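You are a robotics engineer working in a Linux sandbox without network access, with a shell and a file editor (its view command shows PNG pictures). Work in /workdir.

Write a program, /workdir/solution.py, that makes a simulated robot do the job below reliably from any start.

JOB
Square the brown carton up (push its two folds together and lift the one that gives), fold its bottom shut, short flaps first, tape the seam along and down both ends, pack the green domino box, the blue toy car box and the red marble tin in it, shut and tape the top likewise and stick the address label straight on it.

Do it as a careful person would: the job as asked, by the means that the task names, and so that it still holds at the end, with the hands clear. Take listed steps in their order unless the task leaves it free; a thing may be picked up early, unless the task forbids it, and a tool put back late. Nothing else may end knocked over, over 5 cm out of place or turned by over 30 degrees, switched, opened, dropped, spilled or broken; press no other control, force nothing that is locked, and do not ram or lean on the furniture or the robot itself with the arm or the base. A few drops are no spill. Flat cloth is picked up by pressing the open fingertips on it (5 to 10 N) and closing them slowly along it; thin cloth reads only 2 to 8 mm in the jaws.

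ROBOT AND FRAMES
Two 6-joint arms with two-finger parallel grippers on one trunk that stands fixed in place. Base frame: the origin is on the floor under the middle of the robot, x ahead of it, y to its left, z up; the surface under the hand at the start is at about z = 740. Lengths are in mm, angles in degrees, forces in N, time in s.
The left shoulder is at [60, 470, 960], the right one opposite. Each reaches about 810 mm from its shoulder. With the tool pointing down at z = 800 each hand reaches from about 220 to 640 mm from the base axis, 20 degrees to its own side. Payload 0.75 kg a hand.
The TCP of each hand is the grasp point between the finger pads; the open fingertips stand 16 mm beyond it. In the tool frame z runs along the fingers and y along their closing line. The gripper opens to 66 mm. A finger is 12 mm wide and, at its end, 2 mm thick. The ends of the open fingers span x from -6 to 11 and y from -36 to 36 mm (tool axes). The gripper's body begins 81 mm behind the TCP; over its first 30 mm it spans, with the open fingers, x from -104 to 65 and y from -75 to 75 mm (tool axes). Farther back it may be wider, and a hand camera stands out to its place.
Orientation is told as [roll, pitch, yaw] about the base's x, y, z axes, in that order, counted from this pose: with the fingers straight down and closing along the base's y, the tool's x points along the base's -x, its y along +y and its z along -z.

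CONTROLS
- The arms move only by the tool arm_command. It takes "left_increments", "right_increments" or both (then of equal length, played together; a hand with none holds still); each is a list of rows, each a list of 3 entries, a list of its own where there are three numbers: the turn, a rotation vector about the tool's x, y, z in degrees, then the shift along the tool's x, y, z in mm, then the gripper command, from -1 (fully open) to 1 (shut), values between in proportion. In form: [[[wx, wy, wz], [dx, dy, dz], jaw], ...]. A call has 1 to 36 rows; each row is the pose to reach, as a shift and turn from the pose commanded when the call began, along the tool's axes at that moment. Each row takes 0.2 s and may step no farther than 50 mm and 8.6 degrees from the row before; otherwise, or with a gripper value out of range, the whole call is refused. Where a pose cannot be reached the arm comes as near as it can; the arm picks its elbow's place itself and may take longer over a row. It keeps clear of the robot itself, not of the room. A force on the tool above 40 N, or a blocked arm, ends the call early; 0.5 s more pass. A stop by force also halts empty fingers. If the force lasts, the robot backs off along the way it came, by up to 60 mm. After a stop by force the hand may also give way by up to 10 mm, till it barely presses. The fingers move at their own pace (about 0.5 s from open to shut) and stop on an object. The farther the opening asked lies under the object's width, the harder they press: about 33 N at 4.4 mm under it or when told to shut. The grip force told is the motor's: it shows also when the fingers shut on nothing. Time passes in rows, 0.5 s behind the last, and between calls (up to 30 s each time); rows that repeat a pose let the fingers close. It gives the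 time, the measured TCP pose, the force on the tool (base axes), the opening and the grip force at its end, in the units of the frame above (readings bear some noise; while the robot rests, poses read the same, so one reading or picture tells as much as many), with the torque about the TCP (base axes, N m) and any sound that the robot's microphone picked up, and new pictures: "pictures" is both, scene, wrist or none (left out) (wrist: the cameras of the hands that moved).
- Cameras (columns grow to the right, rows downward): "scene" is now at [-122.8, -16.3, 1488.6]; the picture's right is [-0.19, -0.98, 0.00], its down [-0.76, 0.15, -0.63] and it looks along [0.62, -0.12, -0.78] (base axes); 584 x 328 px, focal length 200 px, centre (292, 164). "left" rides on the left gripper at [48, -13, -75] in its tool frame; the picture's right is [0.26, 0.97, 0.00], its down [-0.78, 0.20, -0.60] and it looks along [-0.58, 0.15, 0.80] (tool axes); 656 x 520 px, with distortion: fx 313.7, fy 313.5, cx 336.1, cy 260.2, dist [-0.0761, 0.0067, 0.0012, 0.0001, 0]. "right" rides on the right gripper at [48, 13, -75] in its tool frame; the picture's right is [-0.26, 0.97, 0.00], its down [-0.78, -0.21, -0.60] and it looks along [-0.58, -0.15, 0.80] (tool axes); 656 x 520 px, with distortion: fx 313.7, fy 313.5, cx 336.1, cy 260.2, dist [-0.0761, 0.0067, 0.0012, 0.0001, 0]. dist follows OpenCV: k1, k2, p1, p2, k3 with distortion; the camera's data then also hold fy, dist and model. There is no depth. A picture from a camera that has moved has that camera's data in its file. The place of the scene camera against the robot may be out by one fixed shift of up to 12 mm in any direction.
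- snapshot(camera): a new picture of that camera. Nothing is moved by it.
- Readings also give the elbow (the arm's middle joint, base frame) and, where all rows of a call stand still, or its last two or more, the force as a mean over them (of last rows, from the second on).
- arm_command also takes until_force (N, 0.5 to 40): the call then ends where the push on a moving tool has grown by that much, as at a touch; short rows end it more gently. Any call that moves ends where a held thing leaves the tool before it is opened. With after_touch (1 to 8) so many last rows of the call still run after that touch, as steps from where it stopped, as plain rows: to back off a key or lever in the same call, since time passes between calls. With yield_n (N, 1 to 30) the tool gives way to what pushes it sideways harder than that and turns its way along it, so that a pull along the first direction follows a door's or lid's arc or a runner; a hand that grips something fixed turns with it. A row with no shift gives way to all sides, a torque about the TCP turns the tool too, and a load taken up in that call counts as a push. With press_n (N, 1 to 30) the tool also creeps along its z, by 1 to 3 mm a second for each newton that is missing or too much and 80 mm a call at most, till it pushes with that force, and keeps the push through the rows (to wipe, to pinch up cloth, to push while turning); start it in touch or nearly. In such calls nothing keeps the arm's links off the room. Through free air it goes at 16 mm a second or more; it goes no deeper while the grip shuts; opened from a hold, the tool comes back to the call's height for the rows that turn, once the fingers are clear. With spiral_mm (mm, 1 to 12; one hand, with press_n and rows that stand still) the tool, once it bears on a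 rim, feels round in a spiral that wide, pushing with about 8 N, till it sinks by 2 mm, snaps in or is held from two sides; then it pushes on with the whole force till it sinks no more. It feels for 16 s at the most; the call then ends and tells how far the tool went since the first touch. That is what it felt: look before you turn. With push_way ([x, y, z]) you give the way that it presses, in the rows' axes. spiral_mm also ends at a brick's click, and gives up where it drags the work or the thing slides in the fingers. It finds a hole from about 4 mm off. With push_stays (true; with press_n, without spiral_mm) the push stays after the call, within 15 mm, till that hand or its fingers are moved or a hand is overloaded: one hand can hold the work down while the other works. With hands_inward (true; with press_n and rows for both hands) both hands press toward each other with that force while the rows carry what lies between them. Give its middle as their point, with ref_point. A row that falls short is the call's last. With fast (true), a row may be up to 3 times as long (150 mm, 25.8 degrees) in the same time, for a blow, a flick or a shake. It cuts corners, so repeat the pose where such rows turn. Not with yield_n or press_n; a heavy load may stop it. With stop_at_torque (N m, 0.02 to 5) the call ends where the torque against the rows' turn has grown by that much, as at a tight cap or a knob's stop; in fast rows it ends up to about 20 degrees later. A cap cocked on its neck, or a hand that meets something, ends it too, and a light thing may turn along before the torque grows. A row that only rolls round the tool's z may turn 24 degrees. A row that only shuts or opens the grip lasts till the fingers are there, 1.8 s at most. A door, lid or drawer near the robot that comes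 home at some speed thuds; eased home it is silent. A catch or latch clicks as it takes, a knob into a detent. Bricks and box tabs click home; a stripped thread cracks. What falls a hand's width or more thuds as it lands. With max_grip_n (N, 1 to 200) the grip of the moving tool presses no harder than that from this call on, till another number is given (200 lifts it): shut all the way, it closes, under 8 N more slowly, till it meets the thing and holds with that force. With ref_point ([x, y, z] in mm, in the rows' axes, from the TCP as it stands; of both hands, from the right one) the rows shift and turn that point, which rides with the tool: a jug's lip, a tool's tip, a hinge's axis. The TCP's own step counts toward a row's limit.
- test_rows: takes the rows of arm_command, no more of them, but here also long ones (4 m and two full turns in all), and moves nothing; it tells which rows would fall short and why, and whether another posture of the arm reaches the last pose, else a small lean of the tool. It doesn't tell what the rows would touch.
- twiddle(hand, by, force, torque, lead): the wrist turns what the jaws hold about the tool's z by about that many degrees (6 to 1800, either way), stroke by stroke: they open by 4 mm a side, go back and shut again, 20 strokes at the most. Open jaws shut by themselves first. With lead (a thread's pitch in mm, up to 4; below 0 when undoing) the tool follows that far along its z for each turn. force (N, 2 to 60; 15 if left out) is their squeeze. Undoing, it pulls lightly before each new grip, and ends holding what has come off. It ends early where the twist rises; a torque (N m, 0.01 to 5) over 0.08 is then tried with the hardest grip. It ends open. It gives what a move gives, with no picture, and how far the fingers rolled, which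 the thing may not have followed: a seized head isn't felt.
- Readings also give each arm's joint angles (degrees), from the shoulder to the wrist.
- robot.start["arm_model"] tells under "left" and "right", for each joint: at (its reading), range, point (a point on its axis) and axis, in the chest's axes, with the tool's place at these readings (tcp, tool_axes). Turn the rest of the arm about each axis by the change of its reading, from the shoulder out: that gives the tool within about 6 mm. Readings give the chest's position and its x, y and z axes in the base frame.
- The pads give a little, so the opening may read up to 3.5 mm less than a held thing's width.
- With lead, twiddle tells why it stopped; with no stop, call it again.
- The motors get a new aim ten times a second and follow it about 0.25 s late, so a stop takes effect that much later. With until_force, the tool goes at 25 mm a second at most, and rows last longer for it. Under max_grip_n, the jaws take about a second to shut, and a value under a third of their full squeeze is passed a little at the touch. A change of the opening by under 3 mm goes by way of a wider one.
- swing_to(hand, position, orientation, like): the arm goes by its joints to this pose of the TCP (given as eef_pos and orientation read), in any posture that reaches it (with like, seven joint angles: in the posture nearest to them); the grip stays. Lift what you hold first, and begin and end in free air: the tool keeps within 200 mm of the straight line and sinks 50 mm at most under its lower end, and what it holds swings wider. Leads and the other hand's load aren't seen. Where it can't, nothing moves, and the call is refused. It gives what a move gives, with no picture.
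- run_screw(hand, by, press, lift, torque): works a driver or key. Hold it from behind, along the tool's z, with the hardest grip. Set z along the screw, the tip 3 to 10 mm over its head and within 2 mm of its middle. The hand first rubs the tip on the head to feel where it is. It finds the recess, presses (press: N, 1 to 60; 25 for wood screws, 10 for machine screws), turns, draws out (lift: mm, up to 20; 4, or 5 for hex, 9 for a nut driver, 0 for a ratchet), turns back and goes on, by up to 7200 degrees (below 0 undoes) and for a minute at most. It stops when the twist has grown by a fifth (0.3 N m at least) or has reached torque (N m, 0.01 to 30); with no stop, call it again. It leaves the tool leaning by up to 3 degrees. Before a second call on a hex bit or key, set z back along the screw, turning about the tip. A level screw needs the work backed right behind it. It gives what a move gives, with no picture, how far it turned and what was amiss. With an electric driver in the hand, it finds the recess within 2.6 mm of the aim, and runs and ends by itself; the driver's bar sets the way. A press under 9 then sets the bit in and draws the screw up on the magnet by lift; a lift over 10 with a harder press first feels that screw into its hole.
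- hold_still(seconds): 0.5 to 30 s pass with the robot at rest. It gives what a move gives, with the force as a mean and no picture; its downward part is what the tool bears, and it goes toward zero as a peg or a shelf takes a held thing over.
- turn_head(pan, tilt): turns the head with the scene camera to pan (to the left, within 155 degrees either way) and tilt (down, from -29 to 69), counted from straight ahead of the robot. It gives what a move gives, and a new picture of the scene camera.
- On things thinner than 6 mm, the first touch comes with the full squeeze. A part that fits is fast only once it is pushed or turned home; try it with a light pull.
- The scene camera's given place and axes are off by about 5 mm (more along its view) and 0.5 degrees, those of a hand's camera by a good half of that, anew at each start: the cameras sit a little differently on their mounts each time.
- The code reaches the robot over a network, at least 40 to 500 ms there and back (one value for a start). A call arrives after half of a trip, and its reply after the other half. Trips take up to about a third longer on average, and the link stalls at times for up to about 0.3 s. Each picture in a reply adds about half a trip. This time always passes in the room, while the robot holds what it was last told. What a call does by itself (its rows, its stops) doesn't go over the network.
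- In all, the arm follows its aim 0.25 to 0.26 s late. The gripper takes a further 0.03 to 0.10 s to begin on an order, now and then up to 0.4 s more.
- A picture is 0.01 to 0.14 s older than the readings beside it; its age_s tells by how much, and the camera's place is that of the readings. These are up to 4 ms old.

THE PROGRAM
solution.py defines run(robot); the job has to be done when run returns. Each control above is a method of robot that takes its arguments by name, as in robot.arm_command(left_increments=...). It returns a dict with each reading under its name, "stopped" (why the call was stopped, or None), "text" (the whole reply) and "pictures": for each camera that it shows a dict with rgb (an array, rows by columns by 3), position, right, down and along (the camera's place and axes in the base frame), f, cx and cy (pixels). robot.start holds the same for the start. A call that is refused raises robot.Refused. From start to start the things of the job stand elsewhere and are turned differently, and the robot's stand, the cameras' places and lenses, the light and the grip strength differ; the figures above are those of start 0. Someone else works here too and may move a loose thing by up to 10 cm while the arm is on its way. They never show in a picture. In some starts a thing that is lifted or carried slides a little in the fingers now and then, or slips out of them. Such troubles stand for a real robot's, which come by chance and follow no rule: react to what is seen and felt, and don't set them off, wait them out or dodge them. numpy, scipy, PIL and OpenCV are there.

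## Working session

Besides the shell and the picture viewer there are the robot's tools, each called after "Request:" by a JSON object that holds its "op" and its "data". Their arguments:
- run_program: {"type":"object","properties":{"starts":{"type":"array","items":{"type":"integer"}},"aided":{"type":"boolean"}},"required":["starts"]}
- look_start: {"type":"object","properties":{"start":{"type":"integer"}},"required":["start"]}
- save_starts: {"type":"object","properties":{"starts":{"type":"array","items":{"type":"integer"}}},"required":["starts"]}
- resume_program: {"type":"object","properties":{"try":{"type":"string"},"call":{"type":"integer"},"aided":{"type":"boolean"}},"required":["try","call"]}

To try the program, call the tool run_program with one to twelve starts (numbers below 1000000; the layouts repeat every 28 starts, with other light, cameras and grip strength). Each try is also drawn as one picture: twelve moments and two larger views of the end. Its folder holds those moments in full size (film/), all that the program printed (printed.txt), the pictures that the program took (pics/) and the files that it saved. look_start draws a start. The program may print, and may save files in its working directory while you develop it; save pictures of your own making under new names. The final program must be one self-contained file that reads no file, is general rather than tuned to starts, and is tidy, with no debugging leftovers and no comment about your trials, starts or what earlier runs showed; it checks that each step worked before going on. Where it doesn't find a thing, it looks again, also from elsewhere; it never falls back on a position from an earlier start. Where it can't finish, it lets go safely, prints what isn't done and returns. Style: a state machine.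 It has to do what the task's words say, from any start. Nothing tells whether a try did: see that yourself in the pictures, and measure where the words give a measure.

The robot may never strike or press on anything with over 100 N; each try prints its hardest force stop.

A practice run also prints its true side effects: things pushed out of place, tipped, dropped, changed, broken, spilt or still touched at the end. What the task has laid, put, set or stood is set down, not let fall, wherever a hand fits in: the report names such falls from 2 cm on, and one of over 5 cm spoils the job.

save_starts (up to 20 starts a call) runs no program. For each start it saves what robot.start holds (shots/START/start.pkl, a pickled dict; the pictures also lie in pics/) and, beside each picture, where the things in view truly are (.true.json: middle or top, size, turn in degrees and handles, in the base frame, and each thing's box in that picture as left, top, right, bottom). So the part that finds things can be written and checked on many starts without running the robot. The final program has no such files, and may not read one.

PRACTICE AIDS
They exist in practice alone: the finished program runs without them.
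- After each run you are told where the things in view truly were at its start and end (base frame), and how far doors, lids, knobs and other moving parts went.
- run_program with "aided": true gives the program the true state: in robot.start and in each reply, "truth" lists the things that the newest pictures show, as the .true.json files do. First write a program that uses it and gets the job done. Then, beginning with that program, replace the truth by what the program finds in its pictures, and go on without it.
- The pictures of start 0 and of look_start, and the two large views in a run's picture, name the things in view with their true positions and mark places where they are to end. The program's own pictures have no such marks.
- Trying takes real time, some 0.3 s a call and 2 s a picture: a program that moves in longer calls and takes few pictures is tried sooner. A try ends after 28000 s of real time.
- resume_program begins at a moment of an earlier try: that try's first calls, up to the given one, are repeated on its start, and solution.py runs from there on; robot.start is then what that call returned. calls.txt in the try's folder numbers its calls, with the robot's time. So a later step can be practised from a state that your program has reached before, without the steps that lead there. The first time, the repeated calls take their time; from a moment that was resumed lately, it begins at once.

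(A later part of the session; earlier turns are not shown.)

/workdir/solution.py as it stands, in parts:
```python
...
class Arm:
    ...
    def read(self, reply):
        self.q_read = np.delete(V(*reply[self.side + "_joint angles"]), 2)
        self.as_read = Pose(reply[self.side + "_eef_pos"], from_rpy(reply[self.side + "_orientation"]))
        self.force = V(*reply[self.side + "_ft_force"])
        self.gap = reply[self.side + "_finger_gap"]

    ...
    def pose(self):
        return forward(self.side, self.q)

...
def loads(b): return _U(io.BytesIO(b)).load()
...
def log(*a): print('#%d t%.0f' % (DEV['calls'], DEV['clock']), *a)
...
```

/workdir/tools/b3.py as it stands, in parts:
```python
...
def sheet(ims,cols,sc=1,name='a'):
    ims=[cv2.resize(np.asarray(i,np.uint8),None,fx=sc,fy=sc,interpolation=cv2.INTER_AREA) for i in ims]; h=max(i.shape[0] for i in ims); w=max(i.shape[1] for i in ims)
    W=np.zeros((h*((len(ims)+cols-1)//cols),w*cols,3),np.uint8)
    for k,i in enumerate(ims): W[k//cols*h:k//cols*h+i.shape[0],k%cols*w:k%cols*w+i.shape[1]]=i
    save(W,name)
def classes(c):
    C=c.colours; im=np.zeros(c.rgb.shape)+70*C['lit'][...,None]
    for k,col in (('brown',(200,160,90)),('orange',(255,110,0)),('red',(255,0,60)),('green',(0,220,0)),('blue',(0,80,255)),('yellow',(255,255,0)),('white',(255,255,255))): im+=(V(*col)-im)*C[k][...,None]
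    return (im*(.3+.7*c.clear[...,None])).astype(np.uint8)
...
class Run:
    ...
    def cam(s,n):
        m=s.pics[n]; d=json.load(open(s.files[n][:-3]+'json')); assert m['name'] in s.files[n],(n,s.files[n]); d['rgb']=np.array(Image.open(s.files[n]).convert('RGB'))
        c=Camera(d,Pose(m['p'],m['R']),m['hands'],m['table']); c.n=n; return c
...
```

```bash
cd /workdir && cp dev/final_102.py solution.py && tools/sum 104; cat > /tmp/t1.py <<'E'
exec(open('/workdir/tools/b3.py').read())
np.set_printoptions(precision=2)
R=Run('104/161')
print(R.fits[0].keys())
fs=[f for f in R.fits if loads(f['after']).name=='marble tin']
for f in fs[:24]: print(f['n'],f['pics'],R.pics[f['pics'][0]]['name'],{k:v for k,v in f.items() if k not in('before','after','n','pics','others','spread')},loads(f['after']).pose.p)
for nm in ('left','right','scene'):
    t=[p['table'] for p in R.pics.values() if p['name']==nm][-1]; print(nm,np.exp(t)-3,t[[0,2]]-t[1])
ims=[]
ns=sorted({f['pics'][0] for f in fs if R.pics[f['pics'][0]]['name']=='right' and f['n']>290})[:4]
for n in ns:
    c=R.cam(n); tc=c.table_colour; ims+=[c.rgb[60:340,180:460],classes(c)[60:340,180:460]]
    s=cv2.GaussianBlur(c.rgb.astype(np.float32),None,.8); 
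    m=(s[60:340,180:460,1]>150); p=s[60:340,180:460][m]; L=np.log(p+3)-tc; print(n,np.median(p,0),'warm',np.median(L[:,0]-L[:,1]),'cool',np.median(L[:,2]-L[:,1]),'light',np.median(L.max(1)))
sheet(ims,4,1.2)
E
python3 /tmp/t1.py
```

```text
161: lo sq83 up fb fs hs g T193 s06 ct to P257 P289 P319 <<pack: the marble tin is not clear to see>> REC357 P364 <<pack: the marble tin is not clear to see>> REC402 P409 <<pack: the marble tin is not clear to see>> REC457 P464 <<pack: the marble tin is not clear to see>> REC523 end523
164: lo sq83 up fb fs hs g T199 s06 ct to P266 P296 P338 close_gap ft384 hs g T445 s78 s05 s06 ct L491 cl DONE lab [ -5 -29 105] 0/0 end529
165: lo sq70 up fb fs hs g T174 s06 ct to P240 P269 P301 close_gap ft345 hs g T402 s06 ct L448 cl DONE lab [ -3 -30 105] 0/0 end483
166: lo sq93 up fb fs hs g T203 s06 ct to P269 P300 P331 close_gap ft375 hs g T437 s05 ct L481 cl DONE lab [ -6 -27 105] 1/0 end515
dict_keys(['n', 'by', 'thing', 'after', 'pics', 'spread', 'others', 'coarsest', 'match'])
169 [169] right {'by': 'confirm', 'thing': b'\x80\x04\x95\xdd\x02\x00\x00\x00\x00\x00\x00\x8c\x05Thing\x94Q)\x81\x94}\x94(\x8c\x04name\x94\x8c\nmarble tin\x94\x8c\x05shape\x94\x8c\x03tin\x94Q\x8c\x07colours\x94]\x94(\x8c\x03red\x94\x8c\x05white\x94e\x8c\rprint_colours\x94)\x8c\x04lies\x94]\x94\x8c\x03Lie\x94Q(K7K\x00\x8c\x04Pose\x94Q)\x81\x94}\x94(\x8c\x01p\x94\x8c\x16numpy._core.multiarray\x94\x8c\x0c_reconstruct\x94\x93\x94\x8c\x05numpy\x94\x8c\x07ndarray\x94\x93\x94K\x00\x85\x94C\x01b\x94\x87\x94R\x94(K\x01K\x03\x85\x94h\x16\x8c\x05dtype\x94\x93\x94\x8c\x02f8\x94\x89\x88\x87\x94R\x94(K\x03\x8c\x01<\x94NNNJ\xff\xff\xff\xffJ\xff\xff\xff\xffK\x00t\x94b\x89C\x18\x00\x00\x00\x00\x00\x00\x00\x00\x00\x00\x00\x00\x00\x00\x00\x00\x00\x00\x00\x00\x00\x00\x00\x00\x94t\x94b\x8c\x01R\x94h\x15h\x18K\x00\x85\x94h\x1a\x87\x94R\x94(K\x01K\x03K\x03\x86\x94h"\x89CH\x00\x00\x00\x00\x00\x00\xf0?\x00\x00\x00\x00\x00\x00\x00\x00\x00\x00\x00\x00\x00\x00\x00\x00\x00\x00\x00\x00\x00\x00\x00\x00\x00\x00\x00\x00\x00\x00\xf0?\x00\x00\x00\x00\x00\x00\x00\x00\x00\x00\x00\x00\x00\x00\x00\x00\x00\x00\x00\x00\x00\x00\x00\x00\x00\x00\x00\x00\x00\x00\xf0?\x94t\x94bubNt\x94\x81\x94a\x8c\x06unseen\x94h\x15h\x18K\x00\x85\x94h\x1a\x87\x94R\x94(K\x01K\x00K\x03\x86\x94h"\x89C\x00\x94t\x94b\x8c\x04yaws\x94\x8c\x08builtins\x94\x8c\x05range\x94\x93\x94K\x00Mh\x01K\x0f\x87\x94R\x94\x8c\x04pose\x94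h\x0fQ)\x81\x94}\x94(h\x12h\x15h\x18K\x00\x85\x94h\x1a\x87\x94R\x94(K\x01K\x03\x85\x94h"\x89C\x18\x04\xc7\x94%L\xe3y@A\xbd\xea=\xb0\xf6y\xc0\x00\x00\x00\x00\x00 \x87@\x94t\x94bh\'h\x15h\x18K\x00\x85\x94h\x1a\x87\x94R\x94(K\x01K\x03K\x03\x86\x94h"\x89CH%V\xbb\xf9k\xf7\xef?\x88\x04\xf6\x15\xbcl\xa7\xbf\x00\x00\x00\x00\x00\x00\x00\x00\x88\x04\xf6\x15\xbcl\xa7?%V\xbb\xf9k\xf7\xef?\x00\x00\x00\x00\x00\x00\x00\x00\x00\x00\x00\x00\x00\x00\x00\x00\x00\x00\x00\x00\x00\x00\x00\x00\x00\x00\x00\x00\x00\x00\xf0?\x94t\x94bub\x8c\x06angles\x94h\x15h\x18K\x00\x85\x94h\x1a\x87\x94R\x94(K\x01K\x00\x85\x94h"\x89h5t\x94b\x8c\x03lie\x94h/\x8c\nhas_fallen\x94\x89ub.', 'coarsest': 16, 'match': (np.float64(0.85434820187781), np.float64(0.9984907509624095))} [ 412.57 -414.98  740.  ]
181 [181] right {'by': 'confirm', 'thing': b'\x80\x04\x95\xdd\x02\x00\x00\x00\x00\x00\x00\x8c\x05Thing\x94Q)\x81\x94}\x94(\x8c\x04name\x94\x8c\nmarble tin\x94\x8c\x05shape\x94\x8c\x03tin\x94Q\x8c\x07colours\x94]\x94(\x8c\x03red\x94\x8c\x05white\x94e\x8c\rprint_colours\x94)\x8c\x04lies\x94]\x94\x8c\x03Lie\x94Q(K7K\x00\x8c\x04Pose\x94Q)\x81\x94}\x94(\x8c\x01p\x94\x8c\x16numpy._core.multiarray\x94\x8c\x0c_reconstruct\x94\x93\x94\x8c\x05numpy\x94\x8c\x07ndarray\x94\x93\x94K\x00\x85\x94C\x01b\x94\x87\x94R\x94(K\x01K\x03\x85\x94h\x16\x8c\x05dtype\x94\x93\x94\x8c\x02f8\x94\x89\x88\x87\x94R\x94(K\x03\x8c\x01<\x94NNNJ\xff\xff\xff\xffJ\xff\xff\xff\xffK\x00t\x94b\x89C\x18\x00\x00\x00\x00\x00\x00\x00\x00\x00\x00\x00\x00\x00\x00\x00\x00\x00\x00\x00\x00\x00\x00\x00\x00\x94t\x94b\x8c\x01R\x94h\x15h\x18K\x00\x85\x94h\x1a\x87\x94R\x94(K\x01K\x03K\x03\x86\x94h"\x89CH\x00\x00\x00\x00\x00\x00\xf0?\x00\x00\x00\x00\x00\x00\x00\x00\x00\x00\x00\x00\x00\x00\x00\x00\x00\x00\x00\x00\x00\x00\x00\x00\x00\x00\x00\x00\x00\x00\xf0?\x00\x00\x00\x00\x00\x00\x00\x00\x00\x00\x00\x00\x00\x00\x00\x00\x00\x00\x00\x00\x00\x00\x00\x00\x00\x00\x00\x00\x00\x00\xf0?\x94t\x94bubNt\x94\x81\x94a\x8c\x06unseen\x94h\x15h\x18K\x00\x85\x94h\x1a\x87\x94R\x94(K\x01K\x00K\x03\x86\x94h"\x89C\x00\x94t\x94b\x8c\x04yaws\x94\x8c\x08builtins\x94\x8c\x05range\x94\x93\x94K\x00Mh\x01K\x0f\x87\x94R\x94\x8c\x04pose\x94h\x0fQ)\x81\x94}\x94(h\x12h\x15h\x18K\x00\x85\x94h\x1a\x87\x94R\x94(K\x01K\x03\x85\x94h"\x89C\x18\xa2\x83\x92\x10\x1a\xc9y@\xc5H\xf7\xe9\x9f\xefy\xc0\x00\x00\x00\x00\x00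 \x87@\x94t\x94bh\'h\x15h\x18K\x00\x85\x94h\x1a\x87\x94R\x94(K\x01K\x03K\x03\x86\x94h"\x89CH\xe1\xd0I\xb0\xe2\xef\xef?\xa2\x18\xd9\x88\x9b\x0c\xb0\xbf\x00\x00\x00\x00\x00\x00\x00\x00\xa2\x18\xd9\x88\x9b\x0c\xb0?\xe1\xd0I\xb0\xe2\xef\xef?\x00\x00\x00\x00\x00\x00\x00\x00\x00\x00\x00\x00\x00\x00\x00\x00\x00\x00\x00\x00\x00\x00\x00\x00\x00\x00\x00\x00\x00\x00\xf0?\x94t\x94bub\x8c\x06angles\x94h\x15h\x18K\x00\x85\x94h\x1a\x87\x94R\x94(K\x01K\x00\x85\x94h"\x89h5t\x94b\x8c\x03lie\x94h/\x8c\nhas_fallen\x94\x89ub.', 'coarsest': 16, 'match': (0.0, 0.0)} [ 412.57 -414.98  740.  ]
321 [321] right {'by': 'confirm', 'thing': b'\x80\x04\x95\xdd\x02\x00\x00\x00\x00\x00\x00\x8c\x05Thing\x94Q)\x81\x94}\x94(\x8c\x04name\x94\x8c\nmarble tin\x94\x8c\x05shape\x94\x8c\x03tin\x94Q\x8c\x07colours\x94]\x94(\x8c\x03red\x94\x8c\x05white\x94e\x8c\rprint_colours\x94)\x8c\x04lies\x94]\x94\x8c\x03Lie\x94Q(K7K\x00\x8c\x04Pose\x94Q)\x81\x94}\x94(\x8c\x01p\x94\x8c\x16numpy._core.multiarray\x94\x8c\x0c_reconstruct\x94\x93\x94\x8c\x05numpy\x94\x8c\x07ndarray\x94\x93\x94K\x00\x85\x94C\x01b\x94\x87\x94R\x94(K\x01K\x03\x85\x94h\x16\x8c\x05dtype\x94\x93\x94\x8c\x02f8\x94\x89\x88\x87\x94R\x94(K\x03\x8c\x01<\x94NNNJ\xff\xff\xff\xffJ\xff\xff\xff\xffK\x00t\x94b\x89C\x18\x00\x00\x00\x00\x00\x00\x00\x00\x00\x00\x00\x00\x00\x00\x00\x00\x00\x00\x00\x00\x00\x00\x00\x00\x94t\x94b\x8c\x01R\x94h\x15h\x18K\x00\x85\x94h\x1a\x87\x94R\x94(K\x01K\x03K\x03\x86\x94h"\x89CH\x00\x00\x00\x00\x00\x00\xf0?\x00\x00\x00\x00\x00\x00\x00\x00\x00\x00\x00\x00\x00\x00\x00\x00\x00\x00\x00\x00\x00\x00\x00\x00\x00\x00\x00\x00\x00\x00\xf0?\x00\x00\x00\x00\x00\x00\x00\x00\x00\x00\x00\x00\x00\x00\x00\x00\x00\x00\x00\x00\x00\x00\x00\x00\x00\x00\x00\x00\x00\x00\xf0?\x94t\x94bubNt\x94\x81\x94a\x8c\x06unseen\x94h\x15h\x18K\x00\x85\x94h\x1a\x87\x94R\x94(K\x01K\x00K\x03\x86\x94h"\x89C\x00\x94t\x94b\x8c\x04yaws\x94\x8c\x08builtins\x94\x8c\x05range\x94\x93\x94K\x00Mh\x01K\x0f\x87\x94R\x94\x8c\x04pose\x94h\x0fQ)\x81\x94}\x94(h\x12h\x15h\x18K\x00\x85\x94h\x1a\x87\x94R\x94(K\x01K\x03\x85\x94h"\x89C\x18\xa2\x83\x92\x10\x1a\xc9y@\xc5H\xf7\xe9\x9f\xefy\xc0\x00\x00\x00\x00\x00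 \x87@\x94t\x94bh\'h\x15h\x18K\x00\x85\x94h\x1a\x87\x94R\x94(K\x01K\x03K\x03\x86\x94h"\x89CH\xe1\xd0I\xb0\xe2\xef\xef?\xa2\x18\xd9\x88\x9b\x0c\xb0\xbf\x00\x00\x00\x00\x00\x00\x00\x00\xa2\x18\xd9\x88\x9b\x0c\xb0?\xe1\xd0I\xb0\xe2\xef\xef?\x00\x00\x00\x00\x00\x00\x00\x00\x00\x00\x00\x00\x00\x00\x00\x00\x00\x00\x00\x00\x00\x00\x00\x00\x00\x00\x00\x00\x00\x00\xf0?\x94t\x94bub\x8c\x06angles\x94h\x15h\x18K\x00\x85\x94h\x1a\x87\x94R\x94(K\x01K\x00\x85\x94h"\x89h5t\x94b\x8c\x03lie\x94h/\x8c\nhas_fallen\x94\x89ub.', 'coarsest': 16, 'match': (np.float64(0.3364520473989491), np.float64(1.0))} [ 413.53 -417.35  740.  ]
326 [326] right {'by': 'confirm', 'thing': b'\x80\x04\x95\xdd\x02\x00\x00\x00\x00\x00\x00\x8c\x05Thing\x94Q)\x81\x94}\x94(\x8c\x04name\x94\x8c\nmarble tin\x94\x8c\x05shape\x94\x8c\x03tin\x94Q\x8c\x07colours\x94]\x94(\x8c\x03red\x94\x8c\x05white\x94e\x8c\rprint_colours\x94)\x8c\x04lies\x94]\x94\x8c\x03Lie\x94Q(K7K\x00\x8c\x04Pose\x94Q)\x81\x94}\x94(\x8c\x01p\x94\x8c\x16numpy._core.multiarray\x94\x8c\x0c_reconstruct\x94\x93\x94\x8c\x05numpy\x94\x8c\x07ndarray\x94\x93\x94K\x00\x85\x94C\x01b\x94\x87\x94R\x94(K\x01K\x03\x85\x94h\x16\x8c\x05dtype\x94\x93\x94\x8c\x02f8\x94\x89\x88\x87\x94R\x94(K\x03\x8c\x01<\x94NNNJ\xff\xff\xff\xffJ\xff\xff\xff\xffK\x00t\x94b\x89C\x18\x00\x00\x00\x00\x00\x00\x00\x00\x00\x00\x00\x00\x00\x00\x00\x00\x00\x00\x00\x00\x00\x00\x00\x00\x94t\x94b\x8c\x01R\x94h\x15h\x18K\x00\x85\x94h\x1a\x87\x94R\x94(K\x01K\x03K\x03\x86\x94h"\x89CH\x00\x00\x00\x00\x00\x00\xf0?\x00\x00\x00\x00\x00\x00\x00\x00\x00\x00\x00\x00\x00\x00\x00\x00\x00\x00\x00\x00\x00\x00\x00\x00\x00\x00\x00\x00\x00\x00\xf0?\x00\x00\x00\x00\x00\x00\x00\x00\x00\x00\x00\x00\x00\x00\x00\x00\x00\x00\x00\x00\x00\x00\x00\x00\x00\x00\x00\x00\x00\x00\xf0?\x94t\x94bubNt\x94\x81\x94a\x8c\x06unseen\x94h\x15h\x18K\x00\x85\x94h\x1a\x87\x94R\x94(K\x01K\x00K\x03\x86\x94h"\x89C\x00\x94t\x94b\x8c\x04yaws\x94\x8c\x08builtins\x94\x8c\x05range\x94\x93\x94K\x00Mh\x01K\x0f\x87\x94R\x94\x8c\x04pose\x94h\x0fQ)\x81\x94}\x94(h\x12h\x15h\x18K\x00\x85\x94h\x1a\x87\x94R\x94(K\x01K\x03\x85\x94h"\x89C\x18-\x920\xb9\x12\xe4y@\xff\xb7\xa1\xdaM\xffy\xc0\x00\x00\x00\x00\x00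 \x87@\x94t\x94bh\'h\x15h\x18K\x00\x85\x94h\x1a\x87\x94R\x94(K\x01K\x03K\x03\x86\x94h"\x89CH}f\x90\xd1cz\xee?~\x13\xb8\xf2\x9f\x80\xd3?\x00\x00\x00\x00\x00\x00\x00\x00~\x13\xb8\xf2\x9f\x80\xd3\xbf}f\x90\xd1cz\xee?\x00\x00\x00\x00\x00\x00\x00\x00\x00\x00\x00\x00\x00\x00\x00\x00\x00\x00\x00\x00\x00\x00\x00\x00\x00\x00\x00\x00\x00\x00\xf0?\x94t\x94bub\x8c\x06angles\x94h\x15h\x18K\x00\x85\x94h\x1a\x87\x94R\x94(K\x01K\x00\x85\x94h"\x89h5t\x94b\x8c\x03lie\x94h/\x8c\nhas_fallen\x94\x89ub.', 'coarsest': 16, 'match': (np.float64(0.8748484589237477), np.float64(1.0))} [ 414.92 -416.73  740.  ]
329 [329] right {'by': 'has_moved', 'thing': b'\x80\x04\x95\xdd\x02\x00\x00\x00\x00\x00\x00\x8c\x05Thing\x94Q)\x81\x94}\x94(\x8c\x04name\x94\x8c\nmarble tin\x94\x8c\x05shape\x94\x8c\x03tin\x94Q\x8c\x07colours\x94]\x94(\x8c\x03red\x94\x8c\x05white\x94e\x8c\rprint_colours\x94)\x8c\x04lies\x94]\x94\x8c\x03Lie\x94Q(K7K\x00\x8c\x04Pose\x94Q)\x81\x94}\x94(\x8c\x01p\x94\x8c\x16numpy._core.multiarray\x94\x8c\x0c_reconstruct\x94\x93\x94\x8c\x05numpy\x94\x8c\x07ndarray\x94\x93\x94K\x00\x85\x94C\x01b\x94\x87\x94R\x94(K\x01K\x03\x85\x94h\x16\x8c\x05dtype\x94\x93\x94\x8c\x02f8\x94\x89\x88\x87\x94R\x94(K\x03\x8c\x01<\x94NNNJ\xff\xff\xff\xffJ\xff\xff\xff\xffK\x00t\x94b\x89C\x18\x00\x00\x00\x00\x00\x00\x00\x00\x00\x00\x00\x00\x00\x00\x00\x00\x00\x00\x00\x00\x00\x00\x00\x00\x94t\x94b\x8c\x01R\x94h\x15h\x18K\x00\x85\x94h\x1a\x87\x94R\x94(K\x01K\x03K\x03\x86\x94h"\x89CH\x00\x00\x00\x00\x00\x00\xf0?\x00\x00\x00\x00\x00\x00\x00\x00\x00\x00\x00\x00\x00\x00\x00\x00\x00\x00\x00\x00\x00\x00\x00\x00\x00\x00\x00\x00\x00\x00\xf0?\x00\x00\x00\x00\x00\x00\x00\x00\x00\x00\x00\x00\x00\x00\x00\x00\x00\x00\x00\x00\x00\x00\x00\x00\x00\x00\x00\x00\x00\x00\xf0?\x94t\x94bubNt\x94\x81\x94a\x8c\x06unseen\x94h\x15h\x18K\x00\x85\x94h\x1a\x87\x94R\x94(K\x01K\x00K\x03\x86\x94h"\x89C\x00\x94t\x94b\x8c\x04yaws\x94\x8c\x08builtins\x94\x8c\x05range\x94\x93\x94K\x00Mh\x01K\x0f\x87\x94R\x94\x8c\x04pose\x94h\x0fQ)\x81\x94}\x94(h\x12h\x15h\x18K\x00\x85\x94h\x1a\x87\x94R\x94(K\x01K\x03\x85\x94h"\x89C\x18+\xf0T\xbe\xa7\xeey@\x1e\\\x9a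 \xa4\x0bz\xc0\x00\x00\x00\x00\x00 \x87@\x94t\x94bh\'h\x15h\x18K\x00\x85\x94h\x1a\x87\x94R\x94(K\x01K\x03K\x03\x86\x94h"\x89CH\xa5\xd7\x85u\x0e\xe7\xea?\xba\xa1\xd3\x85\xe9S\xe1?\x00\x00\x00\x00\x00\x00\x00\x00\xba\xa1\xd3\x85\xe9S\xe1\xbf\xa5\xd7\x85u\x0e\xe7\xea?\x00\x00\x00\x00\x00\x00\x00\x00\x00\x00\x00\x00\x00\x00\x00\x00\x00\x00\x00\x00\x00\x00\x00\x00\x00\x00\x00\x00\x00\x00\xf0?\x94t\x94bub\x8c\x06angles\x94h\x15h\x18K\x00\x85\x94h\x1a\x87\x94R\x94(K\x01K\x00\x85\x94h"\x89h5t\x94b\x8c\x03lie\x94h/\x8c\nhas_fallen\x94\x89ub.', 'coarsest': 16, 'match': (np.float64(0.36322707471609395), np.float64(1.0))} [ 414.29 -415.98  740.  ]
332 [332] right {'by': 'confirm', 'thing': b'\x80\x04\x95\xdd\x02\x00\x00\x00\x00\x00\x00\x8c\x05Thing\x94Q)\x81\x94}\x94(\x8c\x04name\x94\x8c\nmarble tin\x94\x8c\x05shape\x94\x8c\x03tin\x94Q\x8c\x07colours\x94]\x94(\x8c\x03red\x94\x8c\x05white\x94e\x8c\rprint_colours\x94)\x8c\x04lies\x94]\x94\x8c\x03Lie\x94Q(K7K\x00\x8c\x04Pose\x94Q)\x81\x94}\x94(\x8c\x01p\x94\x8c\x16numpy._core.multiarray\x94\x8c\x0c_reconstruct\x94\x93\x94\x8c\x05numpy\x94\x8c\x07ndarray\x94\x93\x94K\x00\x85\x94C\x01b\x94\x87\x94R\x94(K\x01K\x03\x85\x94h\x16\x8c\x05dtype\x94\x93\x94\x8c\x02f8\x94\x89\x88\x87\x94R\x94(K\x03\x8c\x01<\x94NNNJ\xff\xff\xff\xffJ\xff\xff\xff\xffK\x00t\x94b\x89C\x18\x00\x00\x00\x00\x00\x00\x00\x00\x00\x00\x00\x00\x00\x00\x00\x00\x00\x00\x00\x00\x00\x00\x00\x00\x94t\x94b\x8c\x01R\x94h\x15h\x18K\x00\x85\x94h\x1a\x87\x94R\x94(K\x01K\x03K\x03\x86\x94h"\x89CH\x00\x00\x00\x00\x00\x00\xf0?\x00\x00\x00\x00\x00\x00\x00\x00\x00\x00\x00\x00\x00\x00\x00\x00\x00\x00\x00\x00\x00\x00\x00\x00\x00\x00\x00\x00\x00\x00\xf0?\x00\x00\x00\x00\x00\x00\x00\x00\x00\x00\x00\x00\x00\x00\x00\x00\x00\x00\x00\x00\x00\x00\x00\x00\x00\x00\x00\x00\x00\x00\xf0?\x94t\x94bubNt\x94\x81\x94a\x8c\x06unseen\x94h\x15h\x18K\x00\x85\x94h\x1a\x87\x94R\x94(K\x01K\x00K\x03\x86\x94h"\x89C\x00\x94t\x94b\x8c\x04yaws\x94\x8c\x08builtins\x94\x8c\x05range\x94\x93\x94K\x00Mh\x01K\x0f\x87\x94R\x94\x8c\x04pose\x94h\x0fQ)\x81\x94}\x94(h\x12h\x15h\x18K\x00\x85\x94h\x1a\x87\x94R\x94(K\x01K\x03\x85\x94h"\x89C\x18+\xf0T\xbe\xa7\xeey@\x1e\\\x9a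 \xa4\x0bz\xc0\x00\x00\x00\x00\x00 \x87@\x94t\x94bh\'h\x15h\x18K\x00\x85\x94h\x1a\x87\x94R\x94(K\x01K\x03K\x03\x86\x94h"\x89CH\xa5\xd7\x85u\x0e\xe7\xea?\xba\xa1\xd3\x85\xe9S\xe1?\x00\x00\x00\x00\x00\x00\x00\x00\xba\xa1\xd3\x85\xe9S\xe1\xbf\xa5\xd7\x85u\x0e\xe7\xea?\x00\x00\x00\x00\x00\x00\x00\x00\x00\x00\x00\x00\x00\x00\x00\x00\x00\x00\x00\x00\x00\x00\x00\x00\x00\x00\x00\x00\x00\x00\xf0?\x94t\x94bub\x8c\x06angles\x94h\x15h\x18K\x00\x85\x94h\x1a\x87\x94R\x94(K\x01K\x00\x85\x94h"\x89h5t\x94b\x8c\x03lie\x94h/\x8c\nhas_fallen\x94\x89ub.', 'coarsest': 16, 'match': (np.float64(0.3154804279469845), np.float64(1.0))} [ 413.02 -418.51  740.  ]
337 [337] right {'by': 'confirm', 'thing': b'\x80\x04\x95\xdd\x02\x00\x00\x00\x00\x00\x00\x8c\x05Thing\x94Q)\x81\x94}\x94(\x8c\x04name\x94\x8c\nmarble tin\x94\x8c\x05shape\x94\x8c\x03tin\x94Q\x8c\x07colours\x94]\x94(\x8c\x03red\x94\x8c\x05white\x94e\x8c\rprint_colours\x94)\x8c\x04lies\x94]\x94\x8c\x03Lie\x94Q(K7K\x00\x8c\x04Pose\x94Q)\x81\x94}\x94(\x8c\x01p\x94\x8c\x16numpy._core.multiarray\x94\x8c\x0c_reconstruct\x94\x93\x94\x8c\x05numpy\x94\x8c\x07ndarray\x94\x93\x94K\x00\x85\x94C\x01b\x94\x87\x94R\x94(K\x01K\x03\x85\x94h\x16\x8c\x05dtype\x94\x93\x94\x8c\x02f8\x94\x89\x88\x87\x94R\x94(K\x03\x8c\x01<\x94NNNJ\xff\xff\xff\xffJ\xff\xff\xff\xffK\x00t\x94b\x89C\x18\x00\x00\x00\x00\x00\x00\x00\x00\x00\x00\x00\x00\x00\x00\x00\x00\x00\x00\x00\x00\x00\x00\x00\x00\x94t\x94b\x8c\x01R\x94h\x15h\x18K\x00\x85\x94h\x1a\x87\x94R\x94(K\x01K\x03K\x03\x86\x94h"\x89CH\x00\x00\x00\x00\x00\x00\xf0?\x00\x00\x00\x00\x00\x00\x00\x00\x00\x00\x00\x00\x00\x00\x00\x00\x00\x00\x00\x00\x00\x00\x00\x00\x00\x00\x00\x00\x00\x00\xf0?\x00\x00\x00\x00\x00\x00\x00\x00\x00\x00\x00\x00\x00\x00\x00\x00\x00\x00\x00\x00\x00\x00\x00\x00\x00\x00\x00\x00\x00\x00\xf0?\x94t\x94bubNt\x94\x81\x94a\x8c\x06unseen\x94h\x15h\x18K\x00\x85\x94h\x1a\x87\x94R\x94(K\x01K\x00K\x03\x86\x94h"\x89C\x00\x94t\x94b\x8c\x04yaws\x94\x8c\x08builtins\x94\x8c\x05range\x94\x93\x94K\x00Mh\x01K\x0f\x87\x94R\x94\x8c\x04pose\x94h\x0fQ)\x81\x94}\x94(h\x12h\x15h\x18K\x00\x85\x94h\x1a\x87\x94R\x94(K\x01K\x03\x85\x94h"\x89C\x18#q\x05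]v\xecy@\xecMa|l\xffy\xc0\x00\x00\x00\x00\x00 \x87@\x94t\x94bh\'h\x15h\x18K\x00\x85\x94h\x1a\x87\x94R\x94(K\x01K\x03K\x03\x86\x94h"\x89CH]]\xdda\xed\xf9\xee?\xcd.\x1c\xa1\x04\x0f\xd0\xbf\x00\x00\x00\x00\x00\x00\x00\x00\xcd.\x1c\xa1\x04\x0f\xd0?]]\xdda\xed\xf9\xee?\x00\x00\x00\x00\x00\x00\x00\x00\x00\x00\x00\x00\x00\x00\x00\x00\x00\x00\x00\x00\x00\x00\x00\x00\x00\x00\x00\x00\x00\x00\xf0?\x94t\x94bub\x8c\x06angles\x94h\x15h\x18K\x00\x85\x94h\x1a\x87\x94R\x94(K\x01K\x00\x85\x94h"\x89h5t\x94b\x8c\x03lie\x94h/\x8c\nhas_fallen\x94\x89ub.', 'coarsest': 16, 'match': (np.float64(0.7654795631567287), np.float64(1.0))} [ 414.85 -416.25  740.  ]
< truncated lines 13-23 >
...h\x15h\x18K\x00\x85\x94h\x1a\x87\x94R\x94(K\x01K\x00K\x03\x86\x94h"\x89C\x00\x94t\x94b\x8c\x04yaws\x94\x8c\x08builtins\x94\x8c\x05range\x94\x93\x94K\x00Mh\x01K\x0f\x87\x94R\x94\x8c\x04pose\x94h\x0fQ)\x81\x94}\x94(h\x12h\x15h\x18K\x00\x85\x94h\x1a\x87\x94R\x94(K\x01K\x03\x85\x94h"\x89C\x18\xcd\x0e\xff#y\xe5y@\xf3]\xcf\x0bS\x06z\xc0\x00\x00\x00\x00\x00 \x87@\x94t\x94bh\'h\x15h\x18K\x00\x85\x94h\x1a\x87\x94R\x94(K\x01K\x03K\x03\x86\x94h"\x89CHO\xf8\x8d\x94L\xfe\xef?\xed\x9d\x17\xea\x99\xdd\x94?\x00\x00\x00\x00\x00\x00\x00\x00\xec\x9d\x17\xea\x99\xdd\x94\xbfO\xf8\x8d\x94L\xfe\xef?\x00\x00\x00\x00\x00\x00\x00\x00\x00\x00\x00\x00\x00\x00\x00\x00\x00\x00\x00\x00\x00\x00\x00\x00\x00\x00\x00\x00\x00\x00\xf0?\x94t\x94bub\x8c\x06angles\x94h\x15h\x18K\x00\x85\x94h\x1a\x87\x94R\x94(K\x01K\x00\x85\x94h"\x89h5t\x94b\x8c\x03lie\x94h/\x8c\nhas_fallen\x94\x89ub.', 'coarsest': 16, 'match': (np.float64(0.3602782218686996), np.float64(1.0))} [ 414.08 -417.14  740.  ]
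394 [394] right {'by': 'confirm', 'thing': b'\x80\x04\x95\xdd\x02\x00\x00\x00\x00\x00\x00\x8c\x05Thing\x94Q)\x81\x94}\x94(\x8c\x04name\x94\x8c\nmarble tin\x94\x8c\x05shape\x94\x8c\x03tin\x94Q\x8c\x07colours\x94]\x94(\x8c\x03red\x94\x8c\x05white\x94e\x8c\rprint_colours\x94)\x8c\x04lies\x94]\x94\x8c\x03Lie\x94Q(K7K\x00\x8c\x04Pose\x94Q)\x81\x94}\x94(\x8c\x01p\x94\x8c\x16numpy._core.multiarray\x94\x8c\x0c_reconstruct\x94\x93\x94\x8c\x05numpy\x94\x8c\x07ndarray\x94\x93\x94K\x00\x85\x94C\x01b\x94\x87\x94R\x94(K\x01K\x03\x85\x94h\x16\x8c\x05dtype\x94\x93\x94\x8c\x02f8\x94\x89\x88\x87\x94R\x94(K\x03\x8c\x01<\x94NNNJ\xff\xff\xff\xffJ\xff\xff\xff\xffK\x00t\x94b\x89C\x18\x00\x00\x00\x00\x00\x00\x00\x00\x00\x00\x00\x00\x00\x00\x00\x00\x00\x00\x00\x00\x00\x00\x00\x00\x94t\x94b\x8c\x01R\x94h\x15h\x18K\x00\x85\x94h\x1a\x87\x94R\x94(K\x01K\x03K\x03\x86\x94h"\x89CH\x00\x00\x00\x00\x00\x00\xf0?\x00\x00\x00\x00\x00\x00\x00\x00\x00\x00\x00\x00\x00\x00\x00\x00\x00\x00\x00\x00\x00\x00\x00\x00\x00\x00\x00\x00\x00\x00\xf0?\x00\x00\x00\x00\x00\x00\x00\x00\x00\x00\x00\x00\x00\x00\x00\x00\x00\x00\x00\x00\x00\x00\x00\x00\x00\x00\x00\x00\x00\x00\xf0?\x94t\x94bubNt\x94\x81\x94a\x8c\x06unseen\x94h\x15h\x18K\x00\x85\x94h\x1a\x87\x94R\x94(K\x01K\x00K\x03\x86\x94h"\x89C\x00\x94t\x94b\x8c\x04yaws\x94\x8c\x08builtins\x94\x8c\x05range\x94\x93\x94K\x00Mh\x01K\x0f\x87\x94R\x94\x8c\x04pose\x94h\x0fQ)\x81\x94}\x94(h\x12h\x15h\x18K\x00\x85\x94h\x1a\x87\x94R\x94(K\x01K\x03\x85\x94h"\x89C\x18\xa8\xf8\x19\xd7\x84\xefy@\xa67\xe8\x82\xc2\xfay\xc0\x00\x00\x00\x00\x00 \x87@\x94t\x94bh\'h\x15h\x18K\x00\x85\x94h\x1a\x87\x94R\x94(K\x01K\x03K\x03\x86\x94h"\x89CH$\'\x1a|\x02\n\xea?\xbd?)\xd9\xa2\x99\xe2?\x00\x00\x00\x00\x00\x00\x00\x00\xbd?)\xd9\xa2\x99\xe2\xbf$\'\x1a|\x02\n\xea?\x00\x00\x00\x00\x00\x00\x00\x00\x00\x00\x00\x00\x00\x00\x00\x00\x00\x00\x00\x00\x00\x00\x00\x00\x00\x00\x00\x00\x00\x00\xf0?\x94t\x94bub\x8c\x06angles\x94h\x15h\x18K\x00\x85\x94h\x1a\x87\x94R\x94(K\x01K\x00\x85\x94h"\x89h5t\x94b\x8c\x03lie\x94h/\x8c\nhas_fallen\x94\x89ub.',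 'coarsest': 16, 'match': (np.float64(0.4148146238787949), np.float64(1.0))} [ 414.48 -418.5   740.  ]
399 [399] right {'by': 'confirm', 'thing': b'\x80\x04\x95\xdd\x02\x00\x00\x00\x00\x00\x00\x8c\x05Thing\x94Q)\x81\x94}\x94(\x8c\x04name\x94\x8c\nmarble tin\x94\x8c\x05shape\x94\x8c\x03tin\x94Q\x8c\x07colours\x94]\x94(\x8c\x03red\x94\x8c\x05white\x94e\x8c\rprint_colours\x94)\x8c\x04lies\x94]\x94\x8c\x03Lie\x94Q(K7K\x00\x8c\x04Pose\x94Q)\x81\x94}\x94(\x8c\x01p\x94\x8c\x16numpy._core.multiarray\x94\x8c\x0c_reconstruct\x94\x93\x94\x8c\x05numpy\x94\x8c\x07ndarray\x94\x93\x94K\x00\x85\x94C\x01b\x94\x87\x94R\x94(K\x01K\x03\x85\x94h\x16\x8c\x05dtype\x94\x93\x94\x8c\x02f8\x94\x89\x88\x87\x94R\x94(K\x03\x8c\x01<\x94NNNJ\xff\xff\xff\xffJ\xff\xff\xff\xffK\x00t\x94b\x89C\x18\x00\x00\x00\x00\x00\x00\x00\x00\x00\x00\x00\x00\x00\x00\x00\x00\x00\x00\x00\x00\x00\x00\x00\x00\x94t\x94b\x8c\x01R\x94h\x15h\x18K\x00\x85\x94h\x1a\x87\x94R\x94(K\x01K\x03K\x03\x86\x94h"\x89CH\x00\x00\x00\x00\x00\x00\xf0?\x00\x00\x00\x00\x00\x00\x00\x00\x00\x00\x00\x00\x00\x00\x00\x00\x00\x00\x00\x00\x00\x00\x00\x00\x00\x00\x00\x00\x00\x00\xf0?\x00\x00\x00\x00\x00\x00\x00\x00\x00\x00\x00\x00\x00\x00\x00\x00\x00\x00\x00\x00\x00\x00\x00\x00\x00\x00\x00\x00\x00\x00\xf0?\x94t\x94bubNt\x94\x81\x94a\x8c\x06unseen\x94h\x15h\x18K\x00\x85\x94h\x1a\x87\x94R\x94(K\x01K\x00K\x03\x86\x94h"\x89C\x00\x94t\x94b\x8c\x04yaws\x94\x8c\x08builtins\x94\x8c\x05range\x94\x93\x94K\x00Mh\x01K\x0f\x87\x94R\x94\x8c\x04pose\x94h\x0fQ)\x81\x94}\x94(h\x12h\x15h\x18K\x00\x85\x94h\x1a\x87\x94R\x94(K\x01K\x03\x85\x94h"\x89C\x18\xe3\n\x82GJ\xf4y@\x0e_\x16\xf6K\x01z\xc0\x00\x00\x00\x00\x00 \x87@\x94t\x94bh\'h\x15h\x18K\x00\x85\x94h\x1a\x87\x94R\x94(K\x01K\x03K\x03\x86\x94h"\x89CH\xed\x1a-/Z\xde\xef?=\xa0\xce\\\xc7-\xb7?\x00\x00\x00\x00\x00\x00\x00\x00=\xa0\xce\\\xc7-\xb7\xbf\xed\x1a-/Z\xde\xef?\x00\x00\x00\x00\x00\x00\x00\x00\x00\x00\x00\x00\x00\x00\x00\x00\x00\x00\x00\x00\x00\x00\x00\x00\x00\x00\x00\x00\x00\x00\xf0?\x94t\x94bub\x8c\x06angles\x94h\x15h\x18K\x00\x85\x94h\x1a\x87\x94R\x94(K\x01K\x00\x85\x94h"\x89h5t\x94b\x8c\x03lie\x94h/\x8c\nhas_fallen\x94\x89ub.',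 'coarsest': 16, 'match': (np.float64(0.2961846455513687), np.float64(0.9951935389388659))} [ 408.01 -413.97  740.  ]
411 [411] right {'by': 'confirm', 'thing': b'\x80\x04\x95\xdd\x02\x00\x00\x00\x00\x00\x00\x8c\x05Thing\x94Q)\x81\x94}\x94(\x8c\x04name\x94\x8c\nmarble tin\x94\x8c\x05shape\x94\x8c\x03tin\x94Q\x8c\x07colours\x94]\x94(\x8c\x03red\x94\x8c\x05white\x94e\x8c\rprint_colours\x94)\x8c\x04lies\x94]\x94\x8c\x03Lie\x94Q(K7K\x00\x8c\x04Pose\x94Q)\x81\x94}\x94(\x8c\x01p\x94\x8c\x16numpy._core.multiarray\x94\x8c\x0c_reconstruct\x94\x93\x94\x8c\x05numpy\x94\x8c\x07ndarray\x94\x93\x94K\x00\x85\x94C\x01b\x94\x87\x94R\x94(K\x01K\x03\x85\x94h\x16\x8c\x05dtype\x94\x93\x94\x8c\x02f8\x94\x89\x88\x87\x94R\x94(K\x03\x8c\x01<\x94NNNJ\xff\xff\xff\xffJ\xff\xff\xff\xffK\x00t\x94b\x89C\x18\x00\x00\x00\x00\x00\x00\x00\x00\x00\x00\x00\x00\x00\x00\x00\x00\x00\x00\x00\x00\x00\x00\x00\x00\x94t\x94b\x8c\x01R\x94h\x15h\x18K\x00\x85\x94h\x1a\x87\x94R\x94(K\x01K\x03K\x03\x86\x94h"\x89CH\x00\x00\x00\x00\x00\x00\xf0?\x00\x00\x00\x00\x00\x00\x00\x00\x00\x00\x00\x00\x00\x00\x00\x00\x00\x00\x00\x00\x00\x00\x00\x00\x00\x00\x00\x00\x00\x00\xf0?\x00\x00\x00\x00\x00\x00\x00\x00\x00\x00\x00\x00\x00\x00\x00\x00\x00\x00\x00\x00\x00\x00\x00\x00\x00\x00\x00\x00\x00\x00\xf0?\x94t\x94bubNt\x94\x81\x94a\x8c\x06unseen\x94h\x15h\x18K\x00\x85\x94h\x1a\x87\x94R\x94(K\x01K\x00K\x03\x86\x94h"\x89C\x00\x94t\x94b\x8c\x04yaws\x94\x8c\x08builtins\x94\x8c\x05range\x94\x93\x94K\x00Mh\x01K\x0f\x87\x94R\x94\x8c\x04pose\x94h\x0fQ)\x81\x94}\x94(h\x12h\x15h\x18K\x00\x85\x94h\x1a\x87\x94R\x94(K\x01K\x03\x85\x94h"\x89C\x18\x9a\xb6}\xf5u\xd8y@}f\xcf\xfb\xe1\xeay\xc0\xff\xff\xff\xff\xff\x1f\x87@\x94t\x94bh\'h\x15h\x18K\x00\x85\x94h\x1a\x87\x94R\x94(K\x01K\x03K\x03\x86\x94h"\x89CH\xc5\xbc\xe4\x8b\xb6\xf1\xef?%\\BT\xaa9\xae?\x00\x00\x00\x00\x00\x00\x00\x00%\\BT\xaa9\xae\xbf\xc5\xbc\xe4\x8b\xb6\xf1\xef?\x00\x00\x00\x00\x00\x00\x00\x00\x00\x00\x00\x00\x00\x00\x00\x00\x00\x00\x00\x00\x00\x00\x00\x00\x00\x00\x00\x00\x00\x00\xf0?\x94t\x94bub\x8c\x06angles\x94h\x15h\x18K\x00\x85\x94h\x1a\x87\x94R\x94(K\x01K\x00\x85\x94h"\x89h5t\x94b\x8c\x03lie\x94h/\x8c\nhas_fallen\x94\x89ub.',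 'coarsest': 16, 'match': (np.float64(0.3457069190772804), np.float64(1.0))} [ 414.19 -416.9   740.  ]
416 [416] right {'by': 'confirm', 'thing': b'\x80\x04\x95\xdd\x02\x00\x00\x00\x00\x00\x00\x8c\x05Thing\x94Q)\x81\x94}\x94(\x8c\x04name\x94\x8c\nmarble tin\x94\x8c\x05shape\x94\x8c\x03tin\x94Q\x8c\x07colours\x94]\x94(\x8c\x03red\x94\x8c\x05white\x94e\x8c\rprint_colours\x94)\x8c\x04lies\x94]\x94\x8c\x03Lie\x94Q(K7K\x00\x8c\x04Pose\x94Q)\x81\x94}\x94(\x8c\x01p\x94\x8c\x16numpy._core.multiarray\x94\x8c\x0c_reconstruct\x94\x93\x94\x8c\x05numpy\x94\x8c\x07ndarray\x94\x93\x94K\x00\x85\x94C\x01b\x94\x87\x94R\x94(K\x01K\x03\x85\x94h\x16\x8c\x05dtype\x94\x93\x94\x8c\x02f8\x94\x89\x88\x87\x94R\x94(K\x03\x8c\x01<\x94NNNJ\xff\xff\xff\xffJ\xff\xff\xff\xffK\x00t\x94b\x89C\x18\x00\x00\x00\x00\x00\x00\x00\x00\x00\x00\x00\x00\x00\x00\x00\x00\x00\x00\x00\x00\x00\x00\x00\x00\x94t\x94b\x8c\x01R\x94h\x15h\x18K\x00\x85\x94h\x1a\x87\x94R\x94(K\x01K\x03K\x03\x86\x94h"\x89CH\x00\x00\x00\x00\x00\x00\xf0?\x00\x00\x00\x00\x00\x00\x00\x00\x00\x00\x00\x00\x00\x00\x00\x00\x00\x00\x00\x00\x00\x00\x00\x00\x00\x00\x00\x00\x00\x00\xf0?\x00\x00\x00\x00\x00\x00\x00\x00\x00\x00\x00\x00\x00\x00\x00\x00\x00\x00\x00\x00\x00\x00\x00\x00\x00\x00\x00\x00\x00\x00\xf0?\x94t\x94bubNt\x94\x81\x94a\x8c\x06unseen\x94h\x15h\x18K\x00\x85\x94h\x1a\x87\x94R\x94(K\x01K\x00K\x03\x86\x94h"\x89C\x00\x94t\x94b\x8c\x04yaws\x94\x8c\x08builtins\x94\x8c\x05range\x94\x93\x94K\x00Mh\x01K\x0f\x87\x94R\x94\x8c\x04pose\x94h\x0fQ)\x81\x94}\x94(h\x12h\x15h\x18K\x00\x85\x94h\x1a\x87\x94R\x94(K\x01K\x03\x85\x94h"\x89C\x18\xb6\xcd\x90\x1b8\xd3y@\xd4\x02M\x08\xfd\xf2y\xc0\x00\x00\x00\x00\x00 \x87@\x94t\x94bh\'h\x15h\x18K\x00\x85\x94h\x1a\x87\x94R\x94(K\x01K\x03K\x03\x86\x94h"\x89CH\x05)k\x88t\xa1\xe8?\x82\x11\xebo\xbbm\xe4\xbf\x00\x00\x00\x00\x00\x00\x00\x00\x82\x11\xebo\xbbm\xe4?\x05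)k\x88t\xa1\xe8?\x00\x00\x00\x00\x00\x00\x00\x00\x00\x00\x00\x00\x00\x00\x00\x00\x00\x00\x00\x00\x00\x00\x00\x00\x00\x00\x00\x00\x00\x00\xf0?\x94t\x94bub\x8c\x06angles\x94h\x15h\x18K\x00\x85\x94h\x1a\x87\x94R\x94(K\x01K\x00\x85\x94h"\x89h5t\x94b\x8c\x03lie\x94h/\x8c\nhas_fallen\x94\x89ub.', 'coarsest': 16, 'match': (np.float64(0.7149040660612874), np.float64(1.0))} [ 414.82 -417.13  740.  ]
419 [419] right {'by': 'has_moved', 'thing': b'\x80\x04\x95\xdd\x02\x00\x00\x00\x00\x00\x00\x8c\x05Thing\x94Q)\x81\x94}\x94(\x8c\x04name\x94\x8c\nmarble tin\x94\x8c\x05shape\x94\x8c\x03tin\x94Q\x8c\x07colours\x94]\x94(\x8c\x03red\x94\x8c\x05white\x94e\x8c\rprint_colours\x94)\x8c\x04lies\x94]\x94\x8c\x03Lie\x94Q(K7K\x00\x8c\x04Pose\x94Q)\x81\x94}\x94(\x8c\x01p\x94\x8c\x16numpy._core.multiarray\x94\x8c\x0c_reconstruct\x94\x93\x94\x8c\x05numpy\x94\x8c\x07ndarray\x94\x93\x94K\x00\x85\x94C\x01b\x94\x87\x94R\x94(K\x01K\x03\x85\x94h\x16\x8c\x05dtype\x94\x93\x94\x8c\x02f8\x94\x89\x88\x87\x94R\x94(K\x03\x8c\x01<\x94NNNJ\xff\xff\xff\xffJ\xff\xff\xff\xffK\x00t\x94b\x89C\x18\x00\x00\x00\x00\x00\x00\x00\x00\x00\x00\x00\x00\x00\x00\x00\x00\x00\x00\x00\x00\x00\x00\x00\x00\x94t\x94b\x8c\x01R\x94h\x15h\x18K\x00\x85\x94h\x1a\x87\x94R\x94(K\x01K\x03K\x03\x86\x94h"\x89CH\x00\x00\x00\x00\x00\x00\xf0?\x00\x00\x00\x00\x00\x00\x00\x00\x00\x00\x00\x00\x00\x00\x00\x00\x00\x00\x00\x00\x00\x00\x00\x00\x00\x00\x00\x00\x00\x00\xf0?\x00\x00\x00\x00\x00\x00\x00\x00\x00\x00\x00\x00\x00\x00\x00\x00\x00\x00\x00\x00\x00\x00\x00\x00\x00\x00\x00\x00\x00\x00\xf0?\x94t\x94bubNt\x94\x81\x94a\x8c\x06unseen\x94h\x15h\x18K\x00\x85\x94h\x1a\x87\x94R\x94(K\x01K\x00K\x03\x86\x94h"\x89C\x00\x94t\x94b\x8c\x04yaws\x94\x8c\x08builtins\x94\x8c\x05range\x94\x93\x94K\x00Mh\x01K\x0f\x87\x94R\x94\x8c\x04pose\x94h\x0fQ)\x81\x94}\x94(h\x12h\x15h\x18K\x00\x85\x94h\x1a\x87\x94R\x94(K\x01K\x03\x85\x94h"\x89C\x18\x97\xf9\x18\x82\x0f\xedy@\x0f\xef\x1f3$\x12z\xc0\x00\x00\x00\x00\x00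 \x87@\x94t\x94bh\'h\x15h\x18K\x00\x85\x94h\x1a\x87\x94R\x94(K\x01K\x03K\x03\x86\x94h"\x89CHZ\xff\x00\xff\x06S\xe7?\xbd\x99\x86\xaf\x89\xe8\xe5\xbf\x00\x00\x00\x00\x00\x00\x00\x00\xbc\x99\x86\xaf\x89\xe8\xe5?[\xff\x00\xff\x06S\xe7?\x00\x00\x00\x00\x00\x00\x00\x00\x00\x00\x00\x00\x00\x00\x00\x00\x00\x00\x00\x00\x00\x00\x00\x00\x00\x00\x00\x00\x00\x00\xf0?\x94t\x94bub\x8c\x06angles\x94h\x15h\x18K\x00\x85\x94h\x1a\x87\x94R\x94(K\x01K\x00\x85\x94h"\x89h5t\x94b\x8c\x03lie\x94h/\x8c\nhas_fallen\x94\x89ub.', 'coarsest': 16, 'match': (np.float64(0.04863140513924799), np.float64(1.0))} [ 419.86 -416.67  740.  ]
422 [422] right {'by': 'confirm', 'thing': b'\x80\x04\x95\xdd\x02\x00\x00\x00\x00\x00\x00\x8c\x05Thing\x94Q)\x81\x94}\x94(\x8c\x04name\x94\x8c\nmarble tin\x94\x8c\x05shape\x94\x8c\x03tin\x94Q\x8c\x07colours\x94]\x94(\x8c\x03red\x94\x8c\x05white\x94e\x8c\rprint_colours\x94)\x8c\x04lies\x94]\x94\x8c\x03Lie\x94Q(K7K\x00\x8c\x04Pose\x94Q)\x81\x94}\x94(\x8c\x01p\x94\x8c\x16numpy._core.multiarray\x94\x8c\x0c_reconstruct\x94\x93\x94\x8c\x05numpy\x94\x8c\x07ndarray\x94\x93\x94K\x00\x85\x94C\x01b\x94\x87\x94R\x94(K\x01K\x03\x85\x94h\x16\x8c\x05dtype\x94\x93\x94\x8c\x02f8\x94\x89\x88\x87\x94R\x94(K\x03\x8c\x01<\x94NNNJ\xff\xff\xff\xffJ\xff\xff\xff\xffK\x00t\x94b\x89C\x18\x00\x00\x00\x00\x00\x00\x00\x00\x00\x00\x00\x00\x00\x00\x00\x00\x00\x00\x00\x00\x00\x00\x00\x00\x94t\x94b\x8c\x01R\x94h\x15h\x18K\x00\x85\x94h\x1a\x87\x94R\x94(K\x01K\x03K\x03\x86\x94h"\x89CH\x00\x00\x00\x00\x00\x00\xf0?\x00\x00\x00\x00\x00\x00\x00\x00\x00\x00\x00\x00\x00\x00\x00\x00\x00\x00\x00\x00\x00\x00\x00\x00\x00\x00\x00\x00\x00\x00\xf0?\x00\x00\x00\x00\x00\x00\x00\x00\x00\x00\x00\x00\x00\x00\x00\x00\x00\x00\x00\x00\x00\x00\x00\x00\x00\x00\x00\x00\x00\x00\xf0?\x94t\x94bubNt\x94\x81\x94a\x8c\x06unseen\x94h\x15h\x18K\x00\x85\x94h\x1a\x87\x94R\x94(K\x01K\x00K\x03\x86\x94h"\x89C\x00\x94t\x94b\x8c\x04yaws\x94\x8c\x08builtins\x94\x8c\x05range\x94\x93\x94K\x00Mh\x01K\x0f\x87\x94R\x94\x8c\x04pose\x94h\x0fQ)\x81\x94}\x94(h\x12h\x15h\x18K\x00\x85\x94h\x1a\x87\x94R\x94(K\x01K\x03\x85\x94h"\x89C\x18\x97\xf9\x18\x82\x0f\xedy@\x0f\xef\x1f3$\x12z\xc0\x00\x00\x00\x00\x00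 \x87@\x94t\x94bh\'h\x15h\x18K\x00\x85\x94h\x1a\x87\x94R\x94(K\x01K\x03K\x03\x86\x94h"\x89CHZ\xff\x00\xff\x06S\xe7?\xbd\x99\x86\xaf\x89\xe8\xe5\xbf\x00\x00\x00\x00\x00\x00\x00\x00\xbc\x99\x86\xaf\x89\xe8\xe5?[\xff\x00\xff\x06S\xe7?\x00\x00\x00\x00\x00\x00\x00\x00\x00\x00\x00\x00\x00\x00\x00\x00\x00\x00\x00\x00\x00\x00\x00\x00\x00\x00\x00\x00\x00\x00\xf0?\x94t\x94bub\x8c\x06angles\x94h\x15h\x18K\x00\x85\x94h\x1a\x87\x94R\x94(K\x01K\x00\x85\x94h"\x89h5t\x94b\x8c\x03lie\x94h/\x8c\nhas_fallen\x94\x89ub.', 'coarsest': 16, 'match': (np.float64(0.3685357070321294), np.float64(1.0))} [ 414.15 -417.2   740.  ]
left [95.   81.   74.47] [ 0.15 -0.08]
right [138.54 112.    99.22] [ 0.21 -0.12]
scene [81.15 68.   62.78] [ 0.17 -0.08]
321 [220.51 167.14 129.94] warm 0.059235096 cool -0.13145828 light 0.45690584
326 [254.72 221.11 179.63] warm -0.06734133 cool -0.08400822 light 0.6672046
329 [254.63 205.32 163.28] warm 0.004891157 cool -0.10538077 light 0.59998155
332 [226.84 172.83 134.94] warm 0.054606915 cool -0.1253643 light 0.48482275
```

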